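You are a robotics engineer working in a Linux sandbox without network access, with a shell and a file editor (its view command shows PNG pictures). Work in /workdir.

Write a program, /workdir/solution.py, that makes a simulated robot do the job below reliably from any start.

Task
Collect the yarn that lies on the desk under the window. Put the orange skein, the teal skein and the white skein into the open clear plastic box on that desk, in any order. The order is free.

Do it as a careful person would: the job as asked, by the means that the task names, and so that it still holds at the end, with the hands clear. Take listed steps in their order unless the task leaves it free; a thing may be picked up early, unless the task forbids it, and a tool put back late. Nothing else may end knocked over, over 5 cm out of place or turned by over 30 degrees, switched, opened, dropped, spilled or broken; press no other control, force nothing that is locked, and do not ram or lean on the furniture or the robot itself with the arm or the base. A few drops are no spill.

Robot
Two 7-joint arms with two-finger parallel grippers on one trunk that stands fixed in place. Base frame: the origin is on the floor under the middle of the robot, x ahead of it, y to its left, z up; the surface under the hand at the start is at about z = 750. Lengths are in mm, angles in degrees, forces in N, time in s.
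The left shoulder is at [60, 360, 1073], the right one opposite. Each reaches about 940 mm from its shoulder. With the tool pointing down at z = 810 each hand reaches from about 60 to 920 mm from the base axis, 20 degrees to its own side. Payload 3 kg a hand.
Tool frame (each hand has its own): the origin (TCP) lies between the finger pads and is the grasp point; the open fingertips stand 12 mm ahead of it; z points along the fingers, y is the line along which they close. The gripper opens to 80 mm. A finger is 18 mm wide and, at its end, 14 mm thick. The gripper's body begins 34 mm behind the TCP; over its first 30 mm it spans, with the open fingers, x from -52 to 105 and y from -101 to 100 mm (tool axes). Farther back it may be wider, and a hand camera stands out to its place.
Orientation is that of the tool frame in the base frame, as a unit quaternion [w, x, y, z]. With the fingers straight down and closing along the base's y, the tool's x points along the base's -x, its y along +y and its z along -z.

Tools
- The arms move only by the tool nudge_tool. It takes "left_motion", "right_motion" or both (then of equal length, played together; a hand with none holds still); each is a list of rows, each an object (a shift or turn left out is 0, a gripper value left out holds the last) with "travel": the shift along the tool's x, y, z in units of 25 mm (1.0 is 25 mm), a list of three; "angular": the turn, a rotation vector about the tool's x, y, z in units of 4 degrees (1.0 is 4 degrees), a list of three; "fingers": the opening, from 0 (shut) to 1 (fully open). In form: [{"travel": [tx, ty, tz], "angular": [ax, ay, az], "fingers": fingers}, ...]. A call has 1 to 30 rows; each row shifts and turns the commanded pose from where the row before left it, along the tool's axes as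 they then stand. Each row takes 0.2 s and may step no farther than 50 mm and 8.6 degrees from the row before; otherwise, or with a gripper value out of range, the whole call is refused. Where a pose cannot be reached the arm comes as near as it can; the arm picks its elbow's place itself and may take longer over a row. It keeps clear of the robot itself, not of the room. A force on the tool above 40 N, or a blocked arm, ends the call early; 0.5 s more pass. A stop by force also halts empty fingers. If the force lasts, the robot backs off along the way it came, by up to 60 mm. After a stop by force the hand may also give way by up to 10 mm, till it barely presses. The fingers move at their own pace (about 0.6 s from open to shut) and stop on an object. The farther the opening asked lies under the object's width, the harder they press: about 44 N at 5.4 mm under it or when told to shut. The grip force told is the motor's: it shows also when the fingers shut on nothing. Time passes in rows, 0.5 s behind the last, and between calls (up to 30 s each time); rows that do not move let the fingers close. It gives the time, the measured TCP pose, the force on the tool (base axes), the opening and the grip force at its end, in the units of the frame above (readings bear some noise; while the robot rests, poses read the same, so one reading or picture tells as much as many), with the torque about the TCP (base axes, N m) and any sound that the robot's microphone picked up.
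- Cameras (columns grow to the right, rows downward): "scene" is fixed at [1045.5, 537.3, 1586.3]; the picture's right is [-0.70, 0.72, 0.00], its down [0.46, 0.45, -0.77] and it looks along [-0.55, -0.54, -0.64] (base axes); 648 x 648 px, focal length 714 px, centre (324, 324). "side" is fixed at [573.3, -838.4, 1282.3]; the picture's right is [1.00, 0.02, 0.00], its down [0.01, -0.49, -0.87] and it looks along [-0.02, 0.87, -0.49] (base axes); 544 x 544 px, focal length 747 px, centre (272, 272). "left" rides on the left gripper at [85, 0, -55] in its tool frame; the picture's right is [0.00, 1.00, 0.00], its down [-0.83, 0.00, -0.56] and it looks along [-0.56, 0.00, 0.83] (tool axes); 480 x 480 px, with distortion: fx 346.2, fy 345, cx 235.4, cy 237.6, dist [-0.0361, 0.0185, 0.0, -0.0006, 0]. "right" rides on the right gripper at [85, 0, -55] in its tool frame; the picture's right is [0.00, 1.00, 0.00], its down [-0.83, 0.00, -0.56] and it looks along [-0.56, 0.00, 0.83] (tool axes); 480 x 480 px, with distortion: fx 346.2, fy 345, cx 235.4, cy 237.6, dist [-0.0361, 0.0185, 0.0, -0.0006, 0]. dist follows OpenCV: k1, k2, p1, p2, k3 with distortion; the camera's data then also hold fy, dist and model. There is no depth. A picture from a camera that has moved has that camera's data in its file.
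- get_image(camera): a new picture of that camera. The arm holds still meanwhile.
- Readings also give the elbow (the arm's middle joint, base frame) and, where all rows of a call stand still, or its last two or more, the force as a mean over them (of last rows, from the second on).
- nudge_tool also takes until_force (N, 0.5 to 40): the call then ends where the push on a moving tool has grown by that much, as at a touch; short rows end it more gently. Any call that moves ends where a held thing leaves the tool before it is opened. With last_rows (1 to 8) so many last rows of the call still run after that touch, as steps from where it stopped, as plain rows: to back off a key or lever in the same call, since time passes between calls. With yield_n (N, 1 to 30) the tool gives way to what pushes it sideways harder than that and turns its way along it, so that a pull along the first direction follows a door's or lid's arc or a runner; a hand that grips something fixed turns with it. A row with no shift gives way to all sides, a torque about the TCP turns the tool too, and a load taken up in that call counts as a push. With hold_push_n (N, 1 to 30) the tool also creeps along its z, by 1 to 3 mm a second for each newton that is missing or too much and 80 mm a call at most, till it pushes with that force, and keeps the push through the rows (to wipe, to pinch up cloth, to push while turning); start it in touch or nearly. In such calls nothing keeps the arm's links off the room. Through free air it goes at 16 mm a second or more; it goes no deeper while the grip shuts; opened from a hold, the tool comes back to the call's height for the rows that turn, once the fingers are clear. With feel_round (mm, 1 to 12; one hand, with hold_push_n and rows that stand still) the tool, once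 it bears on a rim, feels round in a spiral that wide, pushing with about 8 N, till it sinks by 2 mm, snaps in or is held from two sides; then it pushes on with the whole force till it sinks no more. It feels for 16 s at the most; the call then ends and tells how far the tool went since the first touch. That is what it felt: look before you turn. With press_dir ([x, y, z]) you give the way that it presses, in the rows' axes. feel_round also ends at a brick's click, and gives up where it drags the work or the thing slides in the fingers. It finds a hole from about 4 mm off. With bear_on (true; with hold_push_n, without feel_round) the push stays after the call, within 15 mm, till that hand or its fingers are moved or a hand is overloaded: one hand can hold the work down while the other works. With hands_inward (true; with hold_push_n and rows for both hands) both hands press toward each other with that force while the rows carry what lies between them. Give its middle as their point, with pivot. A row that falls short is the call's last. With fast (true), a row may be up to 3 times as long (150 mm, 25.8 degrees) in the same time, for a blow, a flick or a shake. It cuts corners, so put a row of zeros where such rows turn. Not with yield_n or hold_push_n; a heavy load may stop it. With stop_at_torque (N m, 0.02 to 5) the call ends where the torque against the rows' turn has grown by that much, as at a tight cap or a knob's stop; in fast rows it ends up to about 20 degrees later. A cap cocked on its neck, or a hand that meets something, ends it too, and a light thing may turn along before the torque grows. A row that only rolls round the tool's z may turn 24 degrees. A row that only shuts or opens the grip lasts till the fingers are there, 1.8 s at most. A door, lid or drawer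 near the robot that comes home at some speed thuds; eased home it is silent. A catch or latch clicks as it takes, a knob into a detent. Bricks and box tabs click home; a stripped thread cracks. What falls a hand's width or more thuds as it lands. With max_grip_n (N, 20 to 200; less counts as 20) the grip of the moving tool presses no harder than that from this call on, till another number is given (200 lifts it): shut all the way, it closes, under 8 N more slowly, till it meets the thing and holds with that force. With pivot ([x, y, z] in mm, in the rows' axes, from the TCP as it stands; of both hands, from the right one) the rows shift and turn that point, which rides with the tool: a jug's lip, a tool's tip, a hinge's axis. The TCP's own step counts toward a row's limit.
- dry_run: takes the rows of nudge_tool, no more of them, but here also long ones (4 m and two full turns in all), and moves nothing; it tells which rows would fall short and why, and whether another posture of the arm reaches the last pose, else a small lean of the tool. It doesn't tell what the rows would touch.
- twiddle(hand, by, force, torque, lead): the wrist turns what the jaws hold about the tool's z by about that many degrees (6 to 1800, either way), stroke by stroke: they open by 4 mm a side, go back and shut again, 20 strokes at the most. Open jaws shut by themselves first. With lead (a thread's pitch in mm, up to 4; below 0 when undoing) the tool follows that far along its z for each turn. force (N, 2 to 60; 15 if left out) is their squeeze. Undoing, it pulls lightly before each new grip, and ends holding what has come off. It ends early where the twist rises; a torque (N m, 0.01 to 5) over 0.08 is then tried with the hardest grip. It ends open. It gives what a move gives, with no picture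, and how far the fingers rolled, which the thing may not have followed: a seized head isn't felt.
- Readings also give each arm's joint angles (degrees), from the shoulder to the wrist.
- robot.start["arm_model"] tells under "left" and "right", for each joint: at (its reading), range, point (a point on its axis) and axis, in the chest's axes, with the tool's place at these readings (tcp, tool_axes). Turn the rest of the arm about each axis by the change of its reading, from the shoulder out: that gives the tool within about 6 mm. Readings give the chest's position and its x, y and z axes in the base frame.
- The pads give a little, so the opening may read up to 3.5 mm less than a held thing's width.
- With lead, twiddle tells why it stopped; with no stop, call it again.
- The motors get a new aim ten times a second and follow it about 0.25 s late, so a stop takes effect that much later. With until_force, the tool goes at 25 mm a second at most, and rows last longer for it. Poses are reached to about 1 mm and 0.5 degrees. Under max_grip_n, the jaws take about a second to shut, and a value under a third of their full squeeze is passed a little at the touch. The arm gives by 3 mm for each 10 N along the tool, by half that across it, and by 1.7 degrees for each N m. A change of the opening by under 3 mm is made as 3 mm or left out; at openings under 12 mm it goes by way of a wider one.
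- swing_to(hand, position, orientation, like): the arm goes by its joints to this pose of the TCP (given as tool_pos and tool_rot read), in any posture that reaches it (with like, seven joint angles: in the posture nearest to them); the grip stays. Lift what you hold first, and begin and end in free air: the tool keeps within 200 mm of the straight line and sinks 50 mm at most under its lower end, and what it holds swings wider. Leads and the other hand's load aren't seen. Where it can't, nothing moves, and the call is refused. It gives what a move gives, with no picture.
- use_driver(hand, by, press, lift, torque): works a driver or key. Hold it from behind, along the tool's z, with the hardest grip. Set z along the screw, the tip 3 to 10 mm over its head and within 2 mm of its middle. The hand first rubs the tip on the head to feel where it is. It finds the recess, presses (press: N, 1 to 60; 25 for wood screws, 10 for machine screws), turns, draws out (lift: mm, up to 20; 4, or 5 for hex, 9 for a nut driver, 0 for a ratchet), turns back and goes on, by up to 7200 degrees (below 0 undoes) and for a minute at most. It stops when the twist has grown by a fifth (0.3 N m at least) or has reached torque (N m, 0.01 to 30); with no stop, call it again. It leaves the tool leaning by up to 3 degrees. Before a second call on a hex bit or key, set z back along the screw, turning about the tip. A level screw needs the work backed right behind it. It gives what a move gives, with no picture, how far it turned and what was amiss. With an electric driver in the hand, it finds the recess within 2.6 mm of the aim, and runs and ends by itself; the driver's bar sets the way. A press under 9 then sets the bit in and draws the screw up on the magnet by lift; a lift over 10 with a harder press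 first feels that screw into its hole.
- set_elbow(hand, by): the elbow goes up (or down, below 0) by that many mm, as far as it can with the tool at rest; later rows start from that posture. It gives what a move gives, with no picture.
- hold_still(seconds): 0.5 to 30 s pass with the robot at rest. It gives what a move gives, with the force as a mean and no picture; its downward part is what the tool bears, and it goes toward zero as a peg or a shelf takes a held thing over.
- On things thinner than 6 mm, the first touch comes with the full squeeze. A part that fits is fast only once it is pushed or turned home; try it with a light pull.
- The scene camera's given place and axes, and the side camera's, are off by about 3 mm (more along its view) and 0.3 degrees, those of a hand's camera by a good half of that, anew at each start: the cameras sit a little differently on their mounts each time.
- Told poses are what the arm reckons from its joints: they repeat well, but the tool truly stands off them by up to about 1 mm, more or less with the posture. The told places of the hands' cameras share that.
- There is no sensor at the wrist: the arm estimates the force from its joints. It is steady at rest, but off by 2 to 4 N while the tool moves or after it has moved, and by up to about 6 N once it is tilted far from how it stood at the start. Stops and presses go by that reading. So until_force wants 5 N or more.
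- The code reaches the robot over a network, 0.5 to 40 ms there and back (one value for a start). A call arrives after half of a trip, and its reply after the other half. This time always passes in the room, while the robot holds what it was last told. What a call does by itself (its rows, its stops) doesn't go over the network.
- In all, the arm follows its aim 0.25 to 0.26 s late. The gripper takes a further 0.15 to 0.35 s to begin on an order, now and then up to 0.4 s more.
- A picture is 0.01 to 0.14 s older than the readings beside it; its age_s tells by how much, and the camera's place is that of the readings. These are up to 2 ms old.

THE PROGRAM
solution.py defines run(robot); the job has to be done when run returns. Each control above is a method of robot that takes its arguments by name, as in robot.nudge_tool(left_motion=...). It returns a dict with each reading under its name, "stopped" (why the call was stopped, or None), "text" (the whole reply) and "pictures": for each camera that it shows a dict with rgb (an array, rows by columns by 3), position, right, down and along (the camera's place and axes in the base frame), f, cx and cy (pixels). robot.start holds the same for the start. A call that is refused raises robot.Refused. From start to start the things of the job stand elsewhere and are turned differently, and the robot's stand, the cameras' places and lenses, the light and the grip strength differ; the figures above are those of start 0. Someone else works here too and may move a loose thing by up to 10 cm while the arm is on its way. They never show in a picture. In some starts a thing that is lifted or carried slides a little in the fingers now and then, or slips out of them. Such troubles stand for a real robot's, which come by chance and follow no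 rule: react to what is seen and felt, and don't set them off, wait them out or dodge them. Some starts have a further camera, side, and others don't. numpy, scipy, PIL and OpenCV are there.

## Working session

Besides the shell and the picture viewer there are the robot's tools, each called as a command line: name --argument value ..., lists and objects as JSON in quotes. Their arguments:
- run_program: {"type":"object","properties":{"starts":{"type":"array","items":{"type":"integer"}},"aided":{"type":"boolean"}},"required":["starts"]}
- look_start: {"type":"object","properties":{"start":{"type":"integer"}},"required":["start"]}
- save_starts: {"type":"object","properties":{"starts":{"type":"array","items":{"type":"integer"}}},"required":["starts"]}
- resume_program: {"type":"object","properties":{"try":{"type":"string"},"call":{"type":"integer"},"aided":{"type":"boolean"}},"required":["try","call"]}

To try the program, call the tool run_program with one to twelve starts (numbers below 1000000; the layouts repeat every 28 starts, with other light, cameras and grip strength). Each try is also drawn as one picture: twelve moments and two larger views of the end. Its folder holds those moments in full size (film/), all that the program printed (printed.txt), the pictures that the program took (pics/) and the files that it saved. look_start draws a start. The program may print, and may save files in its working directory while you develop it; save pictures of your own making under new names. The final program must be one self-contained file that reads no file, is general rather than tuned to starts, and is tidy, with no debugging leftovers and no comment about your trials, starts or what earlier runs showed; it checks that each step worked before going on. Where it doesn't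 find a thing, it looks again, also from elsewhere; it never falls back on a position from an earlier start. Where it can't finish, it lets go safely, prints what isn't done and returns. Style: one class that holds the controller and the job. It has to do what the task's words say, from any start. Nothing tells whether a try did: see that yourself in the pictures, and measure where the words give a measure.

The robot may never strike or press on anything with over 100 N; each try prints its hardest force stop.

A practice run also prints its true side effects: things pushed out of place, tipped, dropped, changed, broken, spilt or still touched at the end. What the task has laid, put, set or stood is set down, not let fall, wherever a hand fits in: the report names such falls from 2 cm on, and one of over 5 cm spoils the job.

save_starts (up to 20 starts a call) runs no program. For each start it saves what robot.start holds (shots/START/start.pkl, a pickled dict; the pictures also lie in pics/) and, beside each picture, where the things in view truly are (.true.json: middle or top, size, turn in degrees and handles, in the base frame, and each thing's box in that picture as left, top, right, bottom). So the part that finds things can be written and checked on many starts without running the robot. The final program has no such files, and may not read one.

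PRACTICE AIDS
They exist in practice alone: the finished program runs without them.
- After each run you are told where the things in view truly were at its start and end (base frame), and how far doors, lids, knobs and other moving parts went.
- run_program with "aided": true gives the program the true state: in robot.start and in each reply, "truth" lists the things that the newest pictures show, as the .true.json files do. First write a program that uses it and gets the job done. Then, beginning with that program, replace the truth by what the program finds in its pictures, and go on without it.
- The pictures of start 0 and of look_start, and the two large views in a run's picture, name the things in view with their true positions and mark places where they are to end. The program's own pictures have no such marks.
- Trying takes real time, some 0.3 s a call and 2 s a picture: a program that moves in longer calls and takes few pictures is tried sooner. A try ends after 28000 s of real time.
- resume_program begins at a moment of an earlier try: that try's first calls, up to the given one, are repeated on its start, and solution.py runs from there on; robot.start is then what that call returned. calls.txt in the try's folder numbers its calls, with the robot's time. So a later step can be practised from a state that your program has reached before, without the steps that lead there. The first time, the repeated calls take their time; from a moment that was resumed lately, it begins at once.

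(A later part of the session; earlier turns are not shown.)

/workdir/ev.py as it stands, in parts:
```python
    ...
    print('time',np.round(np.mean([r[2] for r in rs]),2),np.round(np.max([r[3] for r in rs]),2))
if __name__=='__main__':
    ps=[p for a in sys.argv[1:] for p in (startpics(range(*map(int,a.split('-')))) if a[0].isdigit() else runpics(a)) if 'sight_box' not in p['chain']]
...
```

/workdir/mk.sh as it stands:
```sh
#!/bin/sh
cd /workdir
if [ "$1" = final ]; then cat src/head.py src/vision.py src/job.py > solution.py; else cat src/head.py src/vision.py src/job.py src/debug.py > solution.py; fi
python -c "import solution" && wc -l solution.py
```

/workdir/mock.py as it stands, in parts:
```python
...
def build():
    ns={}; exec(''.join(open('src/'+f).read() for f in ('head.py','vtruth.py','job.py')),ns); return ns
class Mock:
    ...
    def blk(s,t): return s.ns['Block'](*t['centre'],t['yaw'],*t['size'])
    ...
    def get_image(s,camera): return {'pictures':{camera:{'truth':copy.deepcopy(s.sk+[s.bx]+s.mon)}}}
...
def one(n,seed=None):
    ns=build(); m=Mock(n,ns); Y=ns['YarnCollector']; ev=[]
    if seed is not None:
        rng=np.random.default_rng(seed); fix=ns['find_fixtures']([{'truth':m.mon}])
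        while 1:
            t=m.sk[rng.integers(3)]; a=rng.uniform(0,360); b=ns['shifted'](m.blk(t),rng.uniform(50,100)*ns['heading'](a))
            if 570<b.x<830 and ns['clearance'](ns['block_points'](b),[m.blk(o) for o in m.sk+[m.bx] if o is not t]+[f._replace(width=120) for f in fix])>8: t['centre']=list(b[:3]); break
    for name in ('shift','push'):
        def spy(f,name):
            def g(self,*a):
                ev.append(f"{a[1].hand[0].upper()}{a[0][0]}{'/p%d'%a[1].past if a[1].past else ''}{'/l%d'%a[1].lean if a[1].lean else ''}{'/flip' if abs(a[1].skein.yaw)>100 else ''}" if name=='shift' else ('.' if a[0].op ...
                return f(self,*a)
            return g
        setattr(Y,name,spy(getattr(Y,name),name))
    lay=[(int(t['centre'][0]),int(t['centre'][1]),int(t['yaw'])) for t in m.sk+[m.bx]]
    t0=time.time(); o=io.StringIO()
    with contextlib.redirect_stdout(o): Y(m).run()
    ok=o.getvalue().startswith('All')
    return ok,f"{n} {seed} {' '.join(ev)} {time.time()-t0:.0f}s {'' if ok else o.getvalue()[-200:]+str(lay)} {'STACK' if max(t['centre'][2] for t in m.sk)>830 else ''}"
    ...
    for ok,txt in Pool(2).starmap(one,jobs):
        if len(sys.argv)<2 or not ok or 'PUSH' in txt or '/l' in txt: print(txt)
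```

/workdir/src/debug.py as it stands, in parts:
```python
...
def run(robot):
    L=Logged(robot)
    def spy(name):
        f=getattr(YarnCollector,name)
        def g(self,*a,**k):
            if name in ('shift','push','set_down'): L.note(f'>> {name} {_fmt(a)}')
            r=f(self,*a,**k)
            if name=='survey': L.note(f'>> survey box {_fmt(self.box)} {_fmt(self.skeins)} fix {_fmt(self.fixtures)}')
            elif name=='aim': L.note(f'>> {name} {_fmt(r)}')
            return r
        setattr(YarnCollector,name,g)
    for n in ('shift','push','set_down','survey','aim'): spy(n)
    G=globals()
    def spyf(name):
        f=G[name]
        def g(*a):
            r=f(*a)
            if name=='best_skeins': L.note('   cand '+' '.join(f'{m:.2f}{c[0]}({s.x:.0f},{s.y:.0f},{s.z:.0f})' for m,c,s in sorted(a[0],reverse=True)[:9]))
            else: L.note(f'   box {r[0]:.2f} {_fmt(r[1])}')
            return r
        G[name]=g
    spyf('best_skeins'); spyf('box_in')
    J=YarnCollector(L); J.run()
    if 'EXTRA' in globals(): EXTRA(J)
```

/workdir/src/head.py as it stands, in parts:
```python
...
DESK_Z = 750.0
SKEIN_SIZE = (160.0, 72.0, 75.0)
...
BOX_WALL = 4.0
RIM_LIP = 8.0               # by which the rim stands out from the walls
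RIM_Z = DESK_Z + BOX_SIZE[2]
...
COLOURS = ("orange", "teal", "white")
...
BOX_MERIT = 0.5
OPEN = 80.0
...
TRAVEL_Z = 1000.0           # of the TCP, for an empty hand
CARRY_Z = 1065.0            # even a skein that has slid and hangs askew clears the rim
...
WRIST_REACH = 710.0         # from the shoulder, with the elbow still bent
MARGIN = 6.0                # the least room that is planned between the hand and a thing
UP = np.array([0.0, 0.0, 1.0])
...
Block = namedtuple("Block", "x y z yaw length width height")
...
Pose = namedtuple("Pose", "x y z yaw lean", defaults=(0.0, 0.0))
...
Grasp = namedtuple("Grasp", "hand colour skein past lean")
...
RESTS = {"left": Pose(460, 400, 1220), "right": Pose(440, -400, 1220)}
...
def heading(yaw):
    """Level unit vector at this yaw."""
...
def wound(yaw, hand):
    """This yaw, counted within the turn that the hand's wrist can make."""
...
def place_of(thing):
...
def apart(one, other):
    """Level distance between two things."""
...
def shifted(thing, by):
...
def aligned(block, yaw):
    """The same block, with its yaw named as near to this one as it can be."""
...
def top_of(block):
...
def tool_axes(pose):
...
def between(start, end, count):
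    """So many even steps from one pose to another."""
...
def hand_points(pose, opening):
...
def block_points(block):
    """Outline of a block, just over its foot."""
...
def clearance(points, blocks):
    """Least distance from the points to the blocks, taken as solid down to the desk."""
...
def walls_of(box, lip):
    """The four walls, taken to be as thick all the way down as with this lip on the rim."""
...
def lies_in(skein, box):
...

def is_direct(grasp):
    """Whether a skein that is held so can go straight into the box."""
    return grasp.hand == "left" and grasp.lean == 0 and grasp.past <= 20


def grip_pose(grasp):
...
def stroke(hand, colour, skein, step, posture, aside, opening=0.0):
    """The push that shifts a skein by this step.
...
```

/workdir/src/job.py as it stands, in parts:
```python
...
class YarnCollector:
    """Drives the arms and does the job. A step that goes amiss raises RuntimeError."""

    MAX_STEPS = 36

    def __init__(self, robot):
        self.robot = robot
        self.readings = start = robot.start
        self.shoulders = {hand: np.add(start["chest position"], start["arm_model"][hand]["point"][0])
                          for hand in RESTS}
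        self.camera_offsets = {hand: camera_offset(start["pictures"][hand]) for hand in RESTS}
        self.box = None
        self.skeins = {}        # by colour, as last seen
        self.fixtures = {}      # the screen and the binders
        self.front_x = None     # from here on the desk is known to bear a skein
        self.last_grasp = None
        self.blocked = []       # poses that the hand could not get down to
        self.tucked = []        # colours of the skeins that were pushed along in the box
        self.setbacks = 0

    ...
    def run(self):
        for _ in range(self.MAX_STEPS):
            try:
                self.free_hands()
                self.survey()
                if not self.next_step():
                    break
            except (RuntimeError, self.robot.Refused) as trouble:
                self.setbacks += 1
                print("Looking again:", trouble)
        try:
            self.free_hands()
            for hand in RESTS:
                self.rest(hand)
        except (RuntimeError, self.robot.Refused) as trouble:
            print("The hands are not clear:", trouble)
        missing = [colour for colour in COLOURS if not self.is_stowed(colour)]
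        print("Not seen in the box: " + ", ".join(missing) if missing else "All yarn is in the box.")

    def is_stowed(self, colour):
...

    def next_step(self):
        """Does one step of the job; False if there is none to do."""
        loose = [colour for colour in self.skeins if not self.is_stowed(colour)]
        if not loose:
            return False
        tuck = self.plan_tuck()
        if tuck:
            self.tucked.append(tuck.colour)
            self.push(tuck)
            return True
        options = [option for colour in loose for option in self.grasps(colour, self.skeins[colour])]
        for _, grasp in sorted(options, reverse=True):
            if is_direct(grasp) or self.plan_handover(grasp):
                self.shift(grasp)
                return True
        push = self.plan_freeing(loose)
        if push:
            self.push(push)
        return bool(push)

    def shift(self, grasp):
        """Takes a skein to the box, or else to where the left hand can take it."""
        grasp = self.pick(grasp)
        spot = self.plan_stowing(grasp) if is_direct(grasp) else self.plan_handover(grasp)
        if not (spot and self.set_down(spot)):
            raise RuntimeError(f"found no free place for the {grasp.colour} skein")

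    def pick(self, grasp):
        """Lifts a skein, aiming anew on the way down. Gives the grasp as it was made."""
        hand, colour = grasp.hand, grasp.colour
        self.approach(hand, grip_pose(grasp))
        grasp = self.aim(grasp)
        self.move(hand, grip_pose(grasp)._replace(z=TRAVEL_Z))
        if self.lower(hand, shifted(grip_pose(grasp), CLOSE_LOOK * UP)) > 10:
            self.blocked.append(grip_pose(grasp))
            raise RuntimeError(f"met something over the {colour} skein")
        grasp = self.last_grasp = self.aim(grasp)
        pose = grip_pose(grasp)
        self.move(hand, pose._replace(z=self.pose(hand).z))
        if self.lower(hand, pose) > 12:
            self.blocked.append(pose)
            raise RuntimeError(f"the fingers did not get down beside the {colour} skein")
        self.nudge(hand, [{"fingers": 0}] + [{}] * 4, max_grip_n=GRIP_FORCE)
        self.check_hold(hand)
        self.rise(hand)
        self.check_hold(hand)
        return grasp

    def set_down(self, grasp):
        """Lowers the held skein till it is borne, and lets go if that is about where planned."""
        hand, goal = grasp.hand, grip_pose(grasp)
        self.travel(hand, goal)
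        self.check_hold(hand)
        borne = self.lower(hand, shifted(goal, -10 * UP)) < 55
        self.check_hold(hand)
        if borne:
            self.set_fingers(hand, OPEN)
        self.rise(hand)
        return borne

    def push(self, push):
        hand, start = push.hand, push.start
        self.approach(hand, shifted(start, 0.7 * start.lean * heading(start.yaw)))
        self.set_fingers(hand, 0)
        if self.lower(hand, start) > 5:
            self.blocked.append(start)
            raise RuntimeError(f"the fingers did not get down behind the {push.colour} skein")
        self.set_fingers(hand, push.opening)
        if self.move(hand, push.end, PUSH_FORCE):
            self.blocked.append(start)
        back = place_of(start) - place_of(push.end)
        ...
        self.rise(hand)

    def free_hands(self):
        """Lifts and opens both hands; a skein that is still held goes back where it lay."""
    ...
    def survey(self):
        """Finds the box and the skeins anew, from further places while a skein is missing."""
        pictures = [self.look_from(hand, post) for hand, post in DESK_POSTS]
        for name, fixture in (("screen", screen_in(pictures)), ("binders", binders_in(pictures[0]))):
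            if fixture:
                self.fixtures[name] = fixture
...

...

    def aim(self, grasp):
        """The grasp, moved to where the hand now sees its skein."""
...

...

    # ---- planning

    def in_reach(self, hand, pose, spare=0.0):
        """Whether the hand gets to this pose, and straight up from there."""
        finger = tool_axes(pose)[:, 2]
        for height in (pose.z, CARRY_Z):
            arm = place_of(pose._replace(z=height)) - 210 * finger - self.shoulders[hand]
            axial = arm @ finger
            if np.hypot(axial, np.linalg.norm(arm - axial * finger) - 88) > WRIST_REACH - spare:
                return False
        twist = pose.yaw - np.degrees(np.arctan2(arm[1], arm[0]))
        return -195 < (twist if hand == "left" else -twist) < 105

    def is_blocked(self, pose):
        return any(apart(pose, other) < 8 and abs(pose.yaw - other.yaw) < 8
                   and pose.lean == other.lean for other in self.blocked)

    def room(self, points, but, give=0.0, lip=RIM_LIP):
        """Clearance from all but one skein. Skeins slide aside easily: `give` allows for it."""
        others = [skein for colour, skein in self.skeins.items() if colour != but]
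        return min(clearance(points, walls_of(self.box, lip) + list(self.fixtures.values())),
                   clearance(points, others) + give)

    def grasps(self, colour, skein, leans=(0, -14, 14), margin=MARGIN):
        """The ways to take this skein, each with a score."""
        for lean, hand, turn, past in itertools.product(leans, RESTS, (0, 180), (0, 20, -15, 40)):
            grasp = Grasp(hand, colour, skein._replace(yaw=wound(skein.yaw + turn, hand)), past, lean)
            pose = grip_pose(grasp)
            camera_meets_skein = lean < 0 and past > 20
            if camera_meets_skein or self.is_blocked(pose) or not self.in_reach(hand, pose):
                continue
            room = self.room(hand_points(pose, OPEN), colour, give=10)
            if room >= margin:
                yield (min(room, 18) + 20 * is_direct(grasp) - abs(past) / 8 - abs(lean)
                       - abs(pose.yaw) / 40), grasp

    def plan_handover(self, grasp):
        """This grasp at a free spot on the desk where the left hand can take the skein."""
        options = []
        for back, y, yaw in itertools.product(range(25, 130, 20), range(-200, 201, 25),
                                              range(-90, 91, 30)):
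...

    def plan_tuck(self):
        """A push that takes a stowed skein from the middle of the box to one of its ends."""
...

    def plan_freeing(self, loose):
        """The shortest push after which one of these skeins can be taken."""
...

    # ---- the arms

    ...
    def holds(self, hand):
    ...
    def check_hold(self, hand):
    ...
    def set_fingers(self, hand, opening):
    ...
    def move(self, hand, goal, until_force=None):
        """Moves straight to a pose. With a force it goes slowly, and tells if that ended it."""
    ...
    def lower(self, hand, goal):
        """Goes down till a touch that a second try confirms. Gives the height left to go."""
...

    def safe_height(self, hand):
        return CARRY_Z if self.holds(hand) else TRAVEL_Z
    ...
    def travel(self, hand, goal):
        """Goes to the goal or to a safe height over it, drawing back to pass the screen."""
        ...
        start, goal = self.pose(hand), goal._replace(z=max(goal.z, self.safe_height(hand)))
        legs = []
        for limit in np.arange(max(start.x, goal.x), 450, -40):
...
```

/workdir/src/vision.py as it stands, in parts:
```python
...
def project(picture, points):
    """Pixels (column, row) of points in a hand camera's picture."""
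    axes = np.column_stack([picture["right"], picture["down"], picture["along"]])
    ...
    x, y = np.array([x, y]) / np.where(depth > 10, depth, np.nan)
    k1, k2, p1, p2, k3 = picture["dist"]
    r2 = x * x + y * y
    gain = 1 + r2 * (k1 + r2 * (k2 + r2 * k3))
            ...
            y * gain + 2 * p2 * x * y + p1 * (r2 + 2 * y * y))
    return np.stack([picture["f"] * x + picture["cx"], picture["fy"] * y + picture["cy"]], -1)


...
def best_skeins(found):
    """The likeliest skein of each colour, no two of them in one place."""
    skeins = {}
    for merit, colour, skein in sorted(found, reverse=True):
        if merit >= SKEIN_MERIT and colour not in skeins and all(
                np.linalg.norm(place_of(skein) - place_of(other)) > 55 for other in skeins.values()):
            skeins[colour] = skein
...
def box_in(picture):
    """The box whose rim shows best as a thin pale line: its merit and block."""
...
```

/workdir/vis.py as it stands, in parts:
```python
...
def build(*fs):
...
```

View /workdir/v/a.png

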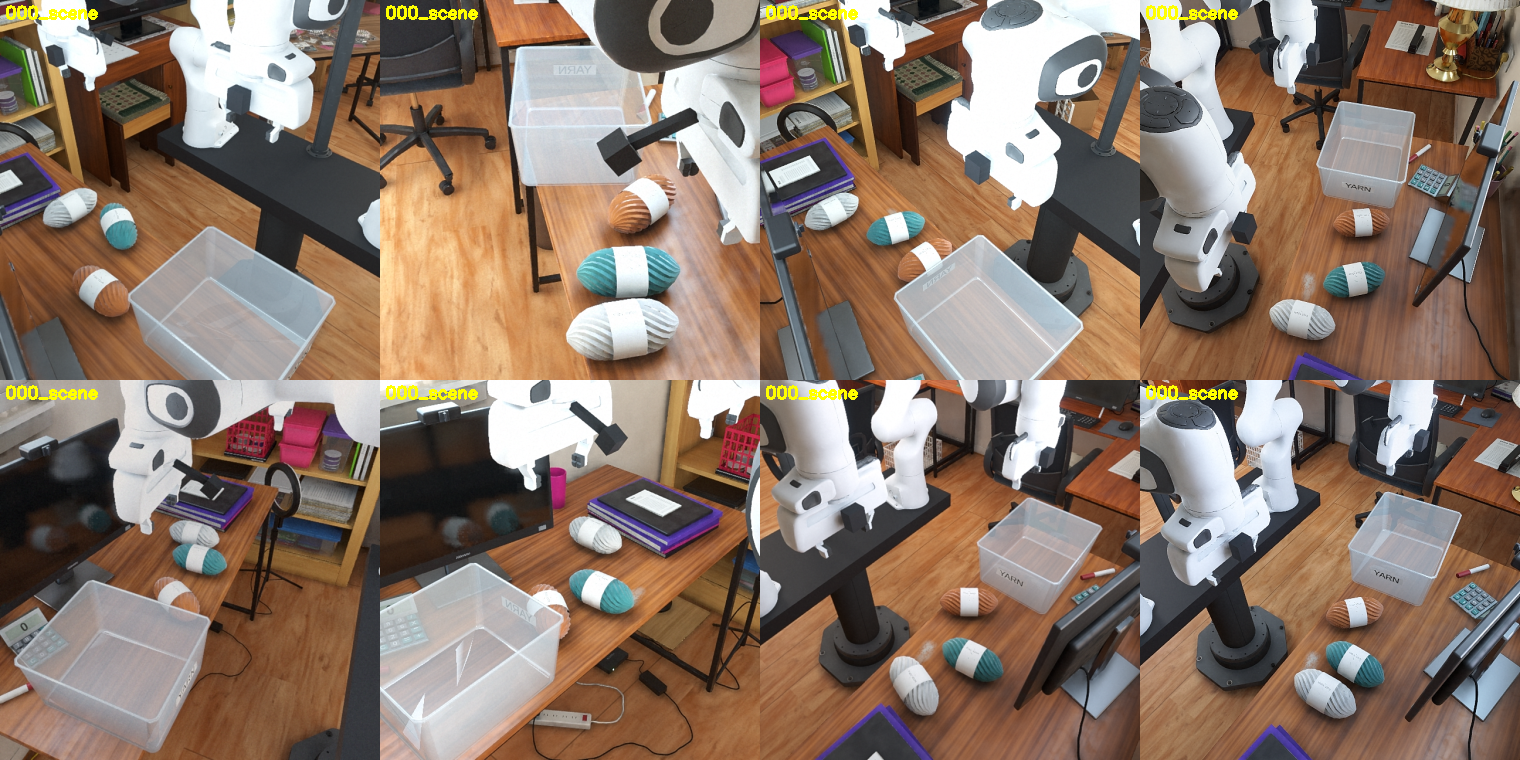

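```bash
cd /workdir && python - <<'E'
v=open('src/vision.py').read()
v=v.replace('''"""Pixels (column, row) of points in a hand camera's picture."""''','''"""Pixels (column, row) of points in a picture."""''')
v=v.replace('''picture["dist"]
''','''picture.get("dist", np.zeros(5))
''')
v=v.replace('''    return np.stack([picture["f"] * x + picture["cx"], picture["fy"] * y + picture["cy"]], -1)
''','''    fx, fy = picture["f"], picture.get("fy", picture["f"])
    return np.stack([fx * x + picture["cx"], fy * y + picture["cy"]], -1)
''')
v=v.replace('''    """The likeliest skein of each colour, no two of them in one place."""
    skeins = {}
    for merit, colour, skein in sorted(found, reverse=True):
''','''    """The likeliest skein of each colour, no two in one place; a pile is the less likely."""
    skeins = {}
    for merit, colour, skein in sorted(found, key=lambda find: find[2].z / 700 - find[0]):
''')
open('src/vision.py','w').write(v)

j=open('src/job.py').read()
j=j.replace('''    MAX_STEPS = 36
''','''    MAX_STEPS = 40
    PATIENCE = 6                # setbacks in a row
''')
j=j.replace('''        self.skeins = {}        # by colour, as last seen
''','''        self.sightings = []     # other places where the fixed camera has shown the box
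        self.skeins = {}        # by colour, as last seen
''')
j=j.replace('''        for _ in range(self.MAX_STEPS):
            try:
                self.free_hands()
                self.survey()
                if not self.next_step():
                    break
            except (RuntimeError, self.robot.Refused) as trouble:
                self.setbacks += 1
                print("Looking again:", trouble)
''','''        for _ in range(self.MAX_STEPS):
            try:
                self.free_hands()
                self.survey()
                if all(map(self.is_stowed, COLOURS)):
                    break
                self.next_step()
                self.setbacks = 0
            except (RuntimeError, self.robot.Refused) as trouble:
                print("Setback:", trouble)
                self.setbacks += 1
                if self.setbacks == self.PATIENCE:
                    break
''')
j=j.replace('''        """Does one step of the job; False if there is none to do."""
        loose = [colour for colour in self.skeins if not self.is_stowed(colour)]
        if not loose:
            return False
        tuck = self.plan_tuck()
        if tuck:
            self.tucked.append(tuck.colour)
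            self.push(tuck)
            return True
''','''        """Makes room in the box, or else shifts a skein, or else pushes one clear."""
        loose = [colour for colour in self.skeins if not self.is_stowed(colour)]
        if not loose:
            raise RuntimeError("a skein is not to be seen")
        tuck = self.plan_tuck()
        if tuck:
            self.tucked.append(tuck.colour)
            return self.push(tuck)
''')
j=j.replace('''                self.shift(grasp)
                return True
        push = self.plan_freeing(loose)
        if push:
            self.push(push)
        return bool(push)
''','''                return self.shift(grasp)
        push = self.plan_freeing(loose)
        if not push:
            self.blocked.clear()
            raise RuntimeError("found no way to take the skeins that are left")
        return self.push(push)
''')
j=j.replace('''        pose = grip_pose(grasp)
        self.move(hand, pose._replace(z=self.pose(hand).z))
        if self.lower(hand, pose) > 12:
            self.blocked.append(pose)
            raise RuntimeError(f"the fingers did not get down beside the {colour} skein")
''','''        for aside in (0, 3, -3):
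            pose = shifted(grip_pose(grasp), aside * heading(grasp.skein.yaw + 90))
            self.move(hand, pose._replace(z=self.pose(hand).z))
            if self.lower(hand, pose) < 12:
                break
            self.move(hand, shifted(self.pose(hand), 15 * UP))
        else:
            self.blocked.append(pose)
            raise RuntimeError(f"the fingers did not get down beside the {colour} skein")
''')
j=j.replace('''        self.travel(hand, goal)
        self.check_hold(hand)
        borne =''','''        self.travel(hand, goal)
        self.check_hold(hand)
        self.check_box()
        borne =''')
j=j.replace('''        self.set_fingers(hand, 0)
        if self.lower(hand, start) > 5:''','''        self.set_fingers(hand, 0)
        self.check_box()
        if self.lower(hand, start) > 5:''')
j=j.replace('''        """Finds the box and the skeins anew, from further places while a skein is missing."""
''','''        """Finds the box and the skeins anew, from further places while a skein is missing."""
        self.skeins = {}
''')
j=j.replace('''    def aim(self, grasp):''','''    def check_box(self):
        """The fixed camera tells whether the box has been moved since the survey."""
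        merit, box = box_in(self.robot.get_image(camera="scene")["pictures"]["scene"])
        if merit >= BOX_MERIT and all(apart(box, known) > 20 for known in [self.box] + self.sightings):
            self.sightings.append(box)
            raise RuntimeError("the box is not where it was")

    def aim(self, grasp):''')
open('src/job.py','w').write(j)

m=open('mock.py').read()
m=m.replace("('head.py','vtruth.py','job.py')),ns); return ns","""('head.py','vision.py','job.py')),ns)
    Y=ns['YarnCollector']; Block=ns['Block']
    def survey(self):
        m=self.robot; self.box=m.blk(m.bx); self.fixtures=m.fix
        self.skeins={c:m.blk(t) for c,t in zip(ns['COLOURS'],m.sk)}
        if self.front_x is None: self.front_x=min([self.box.x-55]+[k.x for k in self.skeins.values()])
    Y.survey=survey; Y.aim=lambda s,g:g; Y.check_box=lambda s:None; ns['camera_offset']=lambda p:0
    return ns""")
m=m.replace("        s.ev=[]\n","""        s.ev=[]; ps=[d['pictures']['right'],d['pictures']['left']]
        s.fix={k:v for k,v in (('screen',ns['screen_in'](ps)),('binders',ns['binders_in'](ps[0]))) if v}
""")
m=m.replace("fix=ns['find_fixtures']([{'truth':m.mon}])","fix=list(m.fix.values())").replace("[f._replace(width=120) for f in fix]","fix")
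import re
i=m.index("                ev.append(f\"{a[1]"); k=m.index("\n",i)
m=m[:i]+'''                g=a[0]; ev.append(f"{g.hand[0].upper()}{g.colour[0]}{'/p%d'%g.past if g.past else ''}{'/l%d'%g.lean if g.lean else ''}{'/flip' if abs(g.skein.yaw)>100 else ''}" if name=='shift' else ('.' if g.opening else f"PUSH({g.hand[0]},lean{g.start.lean:.0f},{ns['apart'](g.start,g.end):.0f})"))'''+m[k:]
m=m.replace("ok=o.getvalue().startswith('All')","ok='All' in o.getvalue()").replace("if len(sys.argv)<2 or not ok or 'PUSH' in txt or '/l' in txt","if len(sys.argv)<2 or not ok or 'STACK' in txt")
open('mock.py','w').write(m)
E
./mk.sh && OMP_NUM_THREADS=1 timeout 570 python mock.py
```

```text
984 solution.py
0 None Lt/flip . Rw/p-15 Lw . Ro/p40/flip Lo 4s  
1 None Lo/p-15 . Lt . Lw/p40/flip Lw 3s  
2 None Lt/p-15 . PUSH(r,lean35,33) PUSH(r,lean35,33) PUSH(r,lean0,37) PUSH(r,lean0,37) PUSH(r,lean0,37) PUSH(r,lean0,37) PUSH(r,lean0,37) PUSH(r,lean0,37) PUSH(r,lean0,37) PUSH(r,lean0,37) PUSH(r,lean0,37) PUSH(r,lean0,37) PUSH(r,lean0,37) PUSH(r,lean0,37) PUSH(r,lean0,37) PUSH(r,lean0,37) PUSH(r,lean0,37) PUSH(r,lean0,37) PUSH(r,lean0,37) PUSH(r,lean0,37) PUSH(r,lean0,37) PUSH(r,lean0,37) PUSH(r,lean0,37) PUSH(r,lean0,37) PUSH(r,lean0,37) PUSH(r,lean0,37) PUSH(r,lean0,37) PUSH(r,lean0,37) PUSH(r,lean0,37) PUSH(r,lean0,37) PUSH(r,lean0,37) PUSH(r,lean0,37) PUSH(r,lean0,37) PUSH(r,lean0,37) PUSH(r,lean0,37) PUSH(r,lean0,37) PUSH(r,lean0,37) PUSH(r,lean0,37) 143s Not seen in the box: orange, white
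[(746, -327, 178), (639, -151, -19), (642, -11, 178), (670, 240, 0)] 
3 None Rt Lt . Ro/p40/flip Lo . PUSH(r,lean35,33) Lw/p-15 3s  
4 None PUSH(r,lean0,37) PUSH(r,lean0,37) PUSH(r,lean0,37) PUSH(r,lean0,37) PUSH(r,lean0,37) PUSH(r,lean0,37) PUSH(r,lean0,37) PUSH(r,lean0,37) PUSH(r,lean0,37) PUSH(r,lean0,37) PUSH(r,lean0,37) PUSH(r,lean0,37) PUSH(r,lean0,37) PUSH(r,lean0,37) PUSH(r,lean0,37) PUSH(r,lean0,37) PUSH(r,lean0,37) PUSH(r,lean0,37) PUSH(r,lean0,37) PUSH(r,lean0,37) PUSH(r,lean0,37) PUSH(r,lean0,37) PUSH(r,lean0,37) PUSH(r,lean0,37) PUSH(r,lean0,37) PUSH(r,lean0,37) PUSH(r,lean0,37) PUSH(r,lean0,37) PUSH(r,lean0,37) PUSH(r,lean0,37) PUSH(r,lean0,37) PUSH(r,lean0,37) PUSH(r,lean0,37) PUSH(r,lean0,37) PUSH(r,lean0,37) PUSH(r,lean0,37) PUSH(r,lean0,37) PUSH(r,lean0,37) PUSH(r,lean0,37) PUSH(r,lean0,37) 348s Not seen in the box: orange, teal, white
[(646, -267, -165), (700, -160, 0), (635, -71, 3), (670, 240, 0)] 
5 None PUSH(r,lean0,37) PUSH(r,lean0,37) PUSH(r,lean0,37) PUSH(l,lean0,37) PUSH(r,lean0,37) PUSH(r,lean0,37) PUSH(r,lean0,37) 177s k: found no way to take the skeins that are left
Setback: found no way to take the skeins that are left
Setback: found no way to take the skeins that are left
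Not seen in the box: orange, teal, white
[(700, -300, 0), (662, -166, -33), (680, -20, 0), (670, 240, 0)] 
6 None Lt . Lw . Ro Lo 2s  
7 None Lw . Lt . Ro Lo 1s  
8 None Lw/p-15 . Lt . Ro Lo 2s  
9 None Lt . Ro Lo . Rw/p40 Lw 2s  
10 None Lw . Lt . Ro Lo 2s  
11 None Lt . PUSH(r,lean35,33) PUSH(r,lean0,37) PUSH(r,lean0,37) PUSH(r,lean0,37) PUSH(l,lean35,33) Lw . Ro/p40/flip Lo 16s  
12 None Lt . PUSH(r,lean0,37) Ro/p40/flip Lo . PUSH(l,lean35,73) Lw 2s  
13 None Lw/p-15 . Rt Lt . Ro/p40/flip Lo 2s  
14 None Lw . Rt Lt . Ro/p40/flip Lo 3s  
15 None Lw/p-15 . Rt/p40 Lt . Ro Lo 2s  
16 None Lw . Rt Lt . Ro Lo 3s  
17 None Lt/p-15 . Ro Lo . Lw/p40/flip Lw 3s  
18 None Lt . PUSH(r,lean0,37) PUSH(r,lean0,37) PUSH(r,lean0,37) PUSH(r,lean0,37) PUSH(r,lean0,37) PUSH(r,lean35,33) PUSH(r,lean0,37) PUSH(r,lean35,33) PUSH(r,lean0,37) 77s Setback: found no way to take the skeins that are left
Setback: found no way to take the skeins that are left
Setback: found no way to take the skeins that are left
Not seen in the box: orange, white
[(669, -287, 5), (630, -148, 159), (680, -20, 0), (670, 240, 0)] 
19 None Rt Lt . Ro/p40 Lo . PUSH(l,lean35,33) Lw 4s  
20 None Lw . PUSH(r,lean35,33) Rt Lt . Ro Lo 3s  
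21 None Lw . Ro Lo . Rt Lt 4s  
22 None Lt . Lw/p-15 . Ro Lo 2s  
23 None Lw . Lt . Ro/p40 Lo 2s  
24 None Lt . Lw/p20/flip . PUSH(r,lean0,37) Ro/p40/flip Lo 2s  
25 None Lw . Rt Lt . PUSH(r,lean35,33) Ro Lo 4s  
26 None Lw/p-15 . Lt . Ro Lo 2s  
27 None Lw/p20 . Rt Lt . Ro Lo 2s  
```

```bash
cd /workdir && cat > t4.py <<'E'
import sys,cv2,numpy as np,mock
def draw(J,ns,title):
    im=np.full((520,1000,3),255,np.uint8)
    P=lambda p:(int(500-p[1]*0.9),int(500-(p[0]-480)*0.9))
    def poly(b,c):
        pts=[ns['place_of'](b)+ns['axes_of'](b)@np.array([a*b.length/2,s*b.width/2,0]) for a,s in((1,1),(1,-1),(-1,-1),(-1,1))]
        cv2.polylines(im,[np.array([P(p) for p in pts])],True,c,2)
    poly(J.box,(0,0,0))
    for f in J.fixtures.values(): poly(f,(150,0,150))
    for c,k in J.skeins.items(): poly(k,{'orange':(0,120,255),'teal':(150,150,0),'white':(130,130,130)}[c])
    for h,s in J.shoulders.items(): cv2.circle(im,P(s),int(769*.9),(0,200,0),1)
    cv2.putText(im,title,(10,30),0,1,(0,0,0),2)
    return im
if __name__=='__main__':
  ims=[]
  for n in map(int,sys.argv[1:]):
    ns=mock.build(); m=mock.Mock(n,ns); J=ns['YarnCollector'](m); J.survey()
    print(n,{k:np.round(v).tolist() for k,v in J.fixtures.items()},m.mon[0]['centre'],J.front_x)
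    for c,k in J.skeins.items():
        gs=sorted(J.grasps(c,k),reverse=True)
        print('  ',c,np.round(k[:4]),[(g.hand[0],round(g.skein.yaw),g.past,g.lean,bool(J.plan_handover(g))) for _,g in gs[:3]])
    ims.append(draw(J,ns,str(n)))
  cv2.imwrite('v/a.png',cv2.resize(np.vstack([np.hstack(ims[i:i+2]) for i in range(0,len(ims),2)]),None,fx=.7,fy=.7,interpolation=cv2.INTER_AREA))
E
OMP_NUM_THREADS=1 python t4.py 2 4 5 18
```

```text
2 {'screen': [959.0, 16.0, 1010.0, 78.0, 546.0, 100.0, 360.0], 'binders': [761.0, -530.0, 785.0, 82.0, 261.0, 320.0, 70.0]} [913.0, 28.0, 1173.0] 615.0
   orange [ 746. -327.  787.  178.] [('r', -2, 40, 0, False), ('r', -2, 20, 14, False)]
   teal [ 639. -151.  787.  -19.] [('l', -19, -15, 0, False), ('l', -199, 20, 0, False), ('r', -19, 0, 0, False)]
   white [642. -11. 787. 178.] []Traceback (most recent call last):
  File "/workdir/t4.py", line 18, in <module>
    print(n,{k:np.round(v).tolist() for k,v in J.fixtures.items()},m.mon[0]['centre'],J.front_x)
                                                                   ~~~~~^^^
IndexError: list index out of range
```

View /workdir/v/a.png

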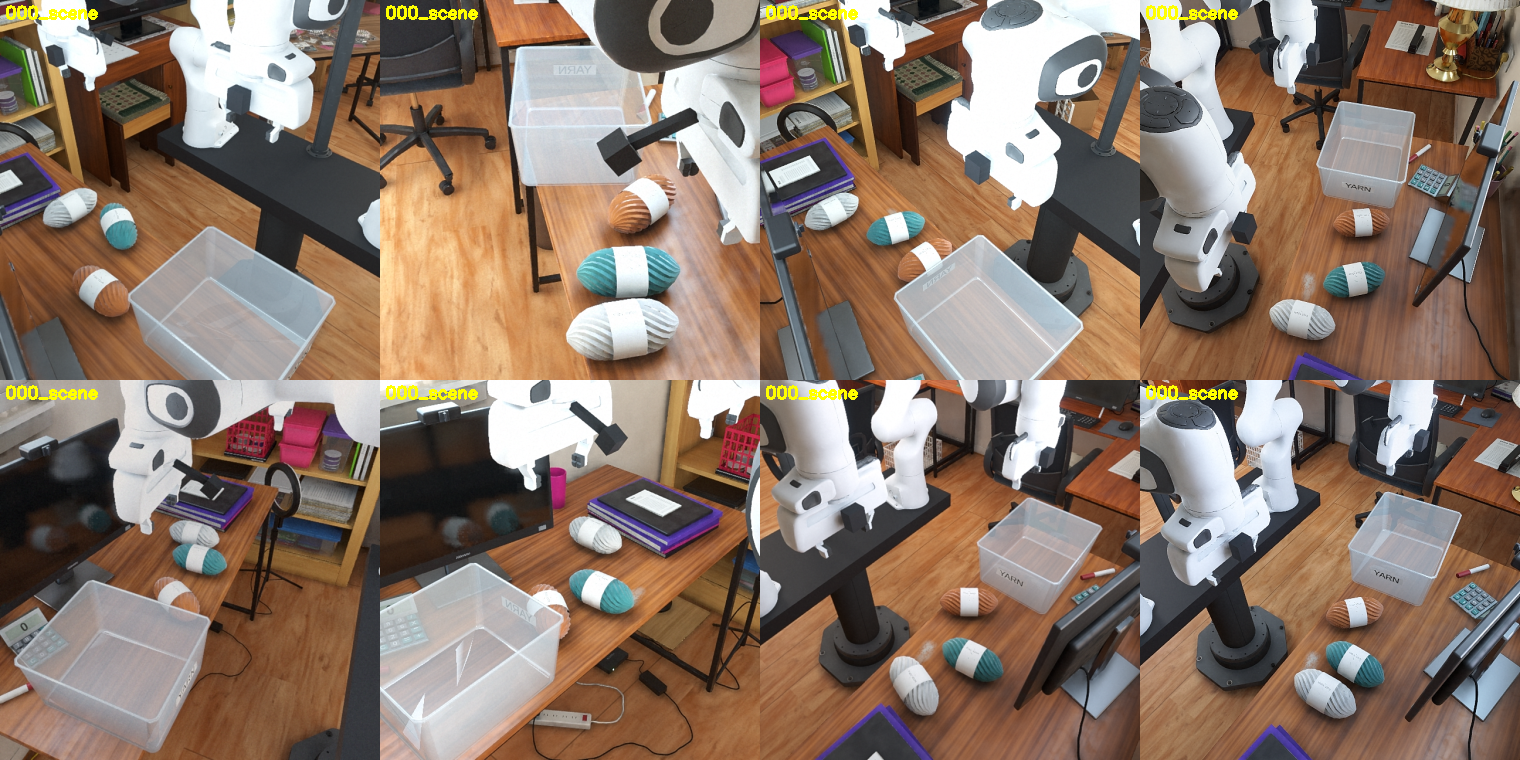

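```bash
cd /workdir && sed -i "s/m.mon\[0\]\['centre'\],//" t4.py && OMP_NUM_THREADS=1 python t4.py 2 4 5 18
```

```text
2 {'screen': [959.0, 16.0, 1010.0, 78.0, 546.0, 100.0, 360.0], 'binders': [761.0, -530.0, 785.0, 82.0, 261.0, 320.0, 70.0]} 615.0
   orange [ 746. -327.  787.  178.] [('r', -2, 40, 0, False), ('r', -2, 20, 14, False)]
   teal [ 639. -151.  787.  -19.] [('l', -19, -15, 0, False), ('l', -199, 20, 0, False), ('r', -19, 0, 0, False)]
   white [642. -11. 787. 178.] []
4 {'screen': [970.0, 67.0, 1010.0, 78.0, 546.0, 100.0, 360.0], 'binders': [767.0, -475.0, 785.0, 82.0, 162.0, 315.0, 70.0]} 615.0
   orange [ 646. -267.  787. -165.] [('r', 15, 0, 0, False), ('r', 15, -15, 0, False), ('r', 195, 0, 0, False)]
   teal [ 700. -160.  787.    0.] [('r', 0, 40, 0, False), ('r', 0, 20, 14, False), ('r', 0, 40, 14, False)]
   white [635. -71. 787.   3.] [('l', -177, 40, 0, False), ('r', 183, 40, 0, False), ('l', -177, 40, 14, False)]
5 {'screen': [957.0, 17.0, 1010.0, 77.0, 546.0, 100.0, 360.0], 'binders': [757.0, -495.0, 785.0, 81.0, 190.0, 310.0, 70.0]} 615.0
   orange [ 700. -300.  787.    0.] [('r', 0, -15, 0, False), ('r', 0, 40, 0, False), ('r', 0, 0, 0, False)]
   teal [ 662. -166.  787.  -33.] [('r', -33, 0, 0, False), ('r', -33, -15, 0, False), ('r', -33, 20, 0, False)]
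   white [680. -20. 787.   0.] []
18 {'screen': [991.0, 154.0, 1010.0, 76.0, 546.0, 100.0, 360.0], 'binders': [760.0, -530.0, 785.0, 81.0, 259.0, 324.0, 70.0]} 615.0
   orange [ 669. -287.  787.    5.] [('r', 5, 0, 0, False), ('r', 5, -15, 0, False), ('r', 5, 20, 0, False)]
   teal [ 630. -148.  787.  159.] [('l', -21, 0, 0, False), ('l', -21, -15, 0, False), ('l', -201, 0, 0, False)]
   white [680. -20. 787.   0.] []
```

View /workdir/v/a.png

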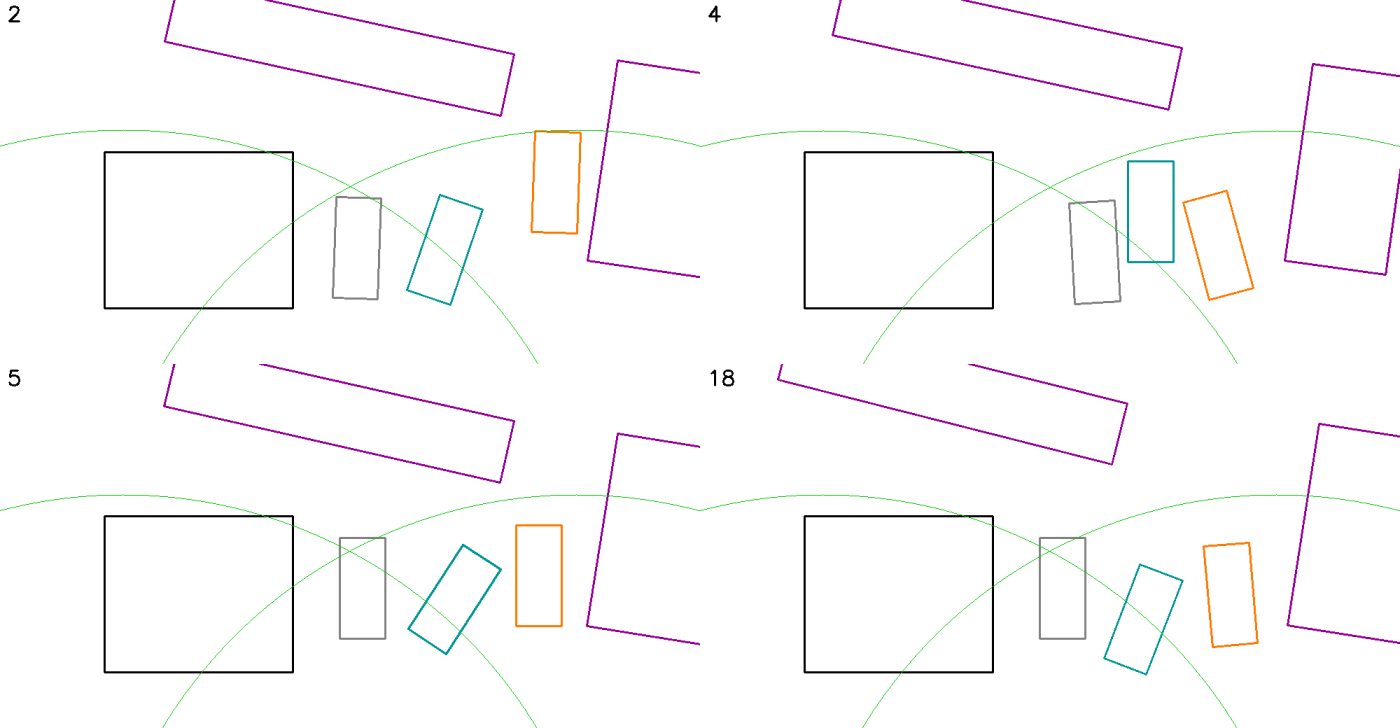

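```bash
cd /workdir && python - <<'E'
h=open('src/head.py').read()
h=h.replace(''' and grasp.past <= 20''','')
h=h.replace('''def is_direct(grasp):''','''def all_but(skeins, colour):
    return [skein for other, skein in skeins.items() if other != colour]


def is_direct(grasp):''')
open('src/head.py','w').write(h)
j=open('src/job.py').read()
a=j.index("    def next_step(self):"); b=j.index("    def pick(self, grasp):")
j=j[:a]+'''    def next_step(self):
        """Makes room in the box, or else shifts a skein, or else pushes one clear."""
        if all(map(self.is_stowed, self.skeins)):
            raise RuntimeError("a skein is not to be seen")
        if tuck := self.plan_tuck():
            self.tucked.append(tuck.colour)
            self.push(tuck)
        elif shift := self.plan_shift(self.skeins):
            self.shift(*shift)
        elif push := self.plan_freeing():
            self.push(push)
        else:
            self.blocked.clear()
            raise RuntimeError("found no way to take the skeins that are left")

    def shift(self, grasp, spot):
        """Takes a skein to a spot, lowers it till it is borne, and lets go."""
        hand = grasp.hand
        self.pick(grasp)
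        goal = grip_pose(grasp._replace(skein=spot))
        self.travel(hand, goal)
        self.check_hold(hand)
        self.check_box()
        if self.lower(hand, shifted(goal, -10 * UP)) > 55:
            raise RuntimeError(f"the {grasp.colour} skein met something on the way down")
        self.check_hold(hand)
        self.set_fingers(hand, OPEN)
        self.rise(hand)

'''+j[b:]
j=j.replace('''"""Lifts a skein, aiming anew on the way down. Gives the grasp as it was made."""''','''"""Lifts a skein, aiming anew on the way down."""''')
j=j.replace('''        self.move(hand, grip_pose(grasp)._replace(z=TRAVEL_Z))
''','''        self.travel(hand, grip_pose(grasp))
''')
a=j.index("        return grasp\n\n    def set_down"); b=j.index("    def push(self, push):")
j=j[:a]+"\n"+j[b:]
a=j.index("    # ---- planning"); b=j.index("    def plan_tuck(self):")
j=j[:a]+'''    # ---- planning

    def overreach(self, hand, pose):
        """By how much the arm is too short for this pose."""
        finger = tool_axes(pose)[:, 2]
        arm = place_of(pose) - 210 * finger - self.shoulders[hand]
        axial = arm @ finger
        return np.hypot(axial, np.linalg.norm(arm - axial * finger) - 88) - WRIST_REACH

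    def in_reach(self, hand, pose, top=RIM_Z, spare=0.0):
        """Whether the hand gets to this pose, and straight up from there to the top."""
        x, y, _ = place_of(pose) - self.shoulders[hand]
        twist = pose.yaw - np.degrees(np.arctan2(y, x))
        return (-195 < (twist if hand == "left" else -twist) < 105
                and all(self.overreach(hand, pose._replace(z=z)) < -spare for z in (pose.z, top)))

    def is_blocked(self, pose):
        return any(apart(pose, other) < 8 and abs(pose.yaw - other.yaw) < 8
                   and pose.lean == other.lean for other in self.blocked)

    def room(self, points, skeins, give=0.0, lip=RIM_LIP):
        """Clearance from box, fixtures and these skeins, which may `give` by sliding aside."""
        return min(clearance(points, walls_of(self.box, lip) + list(self.fixtures.values())),
                   clearance(points, skeins) + give)

    def grasps(self, colour, skeins, margin):
        """The ways to take the skein of this colour, each with a score."""
        skein = skeins[colour]
        for lean, hand, turn, past in itertools.product((0, -14, 14), RESTS, (0, 180),
                                                        (0, 20, -15, 40)):
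            grasp = Grasp(hand, colour, skein._replace(yaw=wound(skein.yaw + turn, hand)), past, lean)
            pose = grip_pose(grasp)
            camera_meets_skein = lean < 0 and past > 20
            if camera_meets_skein or self.is_blocked(pose) or not self.in_reach(hand, pose):
                continue
            room = self.room(hand_points(pose, OPEN), all_but(skeins, colour), give=10)
            if room >= margin:
                yield (min(room, 18) + 20 * is_direct(grasp) - abs(past) / 6 - abs(lean)
                       - abs(pose.yaw) / 40), grasp

    def plan_shift(self, skeins, margin=MARGIN):
        """A grasp and a spot for its skein: in the box, or else in reach of the left hand."""
        options = [option for colour, skein in skeins.items() if not lies_in(skein, self.box)
                   for option in self.grasps(colour, skeins, margin)]
        spots = {}
        for _, grasp in sorted(options, reverse=True):
            others = all_but(skeins, grasp.colour)
            if is_direct(grasp):
                return grasp, self.spot_in_box(grasp, others)
            if grasp.colour not in spots:
                spots[grasp.colour] = sorted(self.handover_spots(grasp.skein, others), reverse=True)
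            for _, spot in spots[grasp.colour]:
                pose = grip_pose(grasp._replace(skein=spot))
                if (self.in_reach(grasp.hand, pose)
                        and self.room(hand_points(pose, OPEN), others) >= 2 * MARGIN):
                    return grasp, spot
        return None

    def handover_spots(self, skein, others):
        """Free spots on the desk where the left hand could take this skein, each with a score."""
        for back, y, yaw in itertools.product(range(15, 130, 20), range(-220, 201, 10),
                                              range(-90, 91, 30)):
            spot = Block(self.front_x + back, y, DESK_Z + SKEIN_SIZE[2] / 2, yaw, *SKEIN_SIZE)
            pose = grip_pose(Grasp("left", None, spot, 0, 0))
            if lies_in(spot, self.box) or not self.in_reach("left", pose, spare=8):
                continue
            room = self.room(block_points(spot), others)
            if room >= 2 * MARGIN:
                room = min(room, self.room(hand_points(pose, OPEN), others))
            if room >= 2 * MARGIN:
                yield (min(room, 40) - abs(yaw) / 20 - abs(back - 55) / 15
                       - apart(spot, skein) / 50), spot

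    def spot_in_box(self, grasp, others):
        """A spot across the box with room for the hand: on its floor or else on another skein."""
        box = aligned(self.box, -40)
        stowed = [skein for skein in others if lies_in(skein, box)]
        middle = Block(box.x, box.y, DESK_Z + BOX_WALL + SKEIN_SIZE[2] / 2, box.yaw, *SKEIN_SIZE)
        middle = shifted(middle, (14 - 0.65 * grasp.past) * heading(box.yaw))
        spots = [shifted(middle, side * heading(box.yaw + 90)) for side in range(35, -36, -5)]
        spot = max(spots, key=lambda spot: clearance(block_points(spot), stowed))
        if clearance(block_points(spot), stowed) < MARGIN:
            spot = min(spots, key=lambda spot: min(apart(spot, other) for other in stowed))
            spot = shifted(spot, spot.height * UP)
        return spot

'''+j[b:]
a=j.index("    def plan_freeing(self, loose):"); b=j.index("    # ---- the arms")
j=j[:a]+'''    def plan_freeing(self):
        """The shortest push of a skein after which one of them can be shifted."""
        for distance, colour, turn in itertools.product(range(30, 131, 20), self.skeins,
                                                        (0, 90, 180, 270)):
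            skein = self.skeins[colour]
            step = distance * heading(skein.yaw + turn)
            moved = shifted(skein, step)
            if self.is_stowed(colour) or moved.x < min(skein.x, self.front_x) - 5:
                continue
            push = next(self.pushes(colour, step, skein.yaw + turn), None)
            if push and self.plan_shift({**self.skeins, colour: moved}, 2 * MARGIN):
                return push
        return None

    def pushes(self, colour, step, way):
        """The ways to push a skein along: with the hand upright, or hooked in behind it."""
        skein = self.skeins[colour]
        upright = Pose(0, 0, top_of(skein) - 22, way)
        hooked = Pose(0, 0, top_of(skein) + 6, way, 35)
        postures = ((upright, MARGIN), (upright._replace(yaw=way + 180), MARGIN), (hooked, 1))
        for (posture, margin), hand, aside in itertools.product(postures, RESTS, (0, 15, -15)):
            push = stroke(hand, colour, skein, step, posture, aside)
            if self.can_push(push, step, margin):
                yield push

    def can_push(self, push, step, margin):
        others = all_but(self.skeins, push.colour)
        poses = [push.start] + between(push.start, push.end, 4)
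        if self.is_blocked(push.start) or not all(self.in_reach(push.hand, pose, TRAVEL_Z)
                                                  for pose in poses):
            return False
        outline = block_points(self.skeins[push.colour])
        if any(self.room(outline + part * step, others, lip=0) < 0 for part in (0.33, 0.67, 1)):
            return False
        lip = 0 if push.start.lean else RIM_LIP     # leaning fingers slant in under the rim
        return all(self.room(hand_points(pose, push.opening if index else 0), others, 4, lip)
                   >= margin for index, pose in enumerate(poses))

'''+j[b:]
a=j.index("    def safe_height(self, hand):"); b=j.index("        legs = []")
j=j[:a]+'''    def aloft(self, hand, pose):
        """This pose at a safe height, drawn toward the shoulder if the arm is too short."""
        pose = pose._replace(z=max(pose.z, CARRY_Z if self.holds(hand) else TRAVEL_Z))
        inward = (self.shoulders[hand] - place_of(pose)) * [1, 1, 0]
        return shifted(pose, max(self.overreach(hand, pose), 0) * inward / np.linalg.norm(inward))

    def rise(self, hand):
        pose = self.pose(hand)
        for goal in (pose._replace(z=RIM_Z), self.aloft(hand, pose)):
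            if self.pose(hand).z < goal.z - 5:
                self.move(hand, goal)

    def travel(self, hand, goal):
        """Goes to the goal or to a safe height over it, drawing back to pass the screen."""
        self.rise(hand)
        start, goal = self.pose(hand), self.aloft(hand, goal)
'''+j[b:]
open('src/job.py','w').write(j)
d=open('src/debug.py').read().replace("for n in ('shift','push','set_down','survey','aim')","for n in ('shift','push','survey','aim')")
open('src/debug.py','w').write(d)
E
./mk.sh && python --version && OMP_NUM_THREADS=1 timeout 570 python mock.py
```

```text
1007 solution.py
Python 3.13.15
0 None Lt/flip . Rw Lw . Ro/p40/flip Lo 3s  
1 None Lo . Lt . Lw/p40/flip 1s  
2 None Lt . Ro/p40 Lo . PUSH(l,lean35,33) Lw 1s  
3 None Rt Lt . Ro/p40/flip Lo . 6s re left
Setback: found no way to take the skeins that are left
Setback: found no way to take the skeins that are left
Setback: found no way to take the skeins that are left
Not seen in the box: white
[(609, -264, 0), (716, -129, 26), (701, 52, 19), (670, 290, 0)] 
4 None Lw/p40/flip . Lt/p40/flip . Ro/p20 Lo 2s  
5 None Lt/p-15 . Ro Lo . PUSH(l,lean35,33) Lw 2s  
6 None Lt . Lw . Ro Lo 2s  
7 None Lw . Lt . Ro Lo 2s  
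8 None Lo . Lw/p-15 . Lt 1s  
9 None Lt . Lw/p40 . Ro Lo 2s  
10 None Lw . Lt . Ro Lo 2s  
11 None Lt . Ro Lo . PUSH(l,lean35,33) Lw 1s  
12 None Lt . PUSH(r,lean0,37) Lo/p40/flip . PUSH(l,lean35,73) Lw 1s  
13 None Lw/p-15 . Lt/p40/flip . Ro/p40/flip Lo 2s  
14 None Lt . Lw . Ro/p40/flip Lo 2s  
15 None Lw/p-15 . Rt/p40 Lt . Ro Lo 4s  
16 None Lw . Rt Lt . Ro Lo 4s  
17 None Lt . Lw/p40/flip . Ro Lo 2s  
18 None Lt . Ro Lo . PUSH(l,lean35,33) Lw 1s  
19 None Lt . Ro/p40 Lo . PUSH(l,lean35,33) Lw 2s  
20 None Lw . PUSH(r,lean35,33) Rt Lt . PUSH(r,lean35,33) Ro Lo 6s  
21 None Lw . Lt . Ro Lo 2s  
22 None Lt . Lw/p-15 . Ro Lo 2s  
23 None Lw . Lt . Lo/p40/flip 1s  
24 None Lt . Lw/p40/flip . PUSH(r,lean0,37) Lo/p40/flip 1s  
25 None Lw . Rt Lt . PUSH(r,lean35,33) Ro Lo 5s  
26 None Lw/p-15 . Lt . Lo/p40/flip 1s  
27 None Lw/p40 . Lt/p40/flip . Ro Lo 2s  
```

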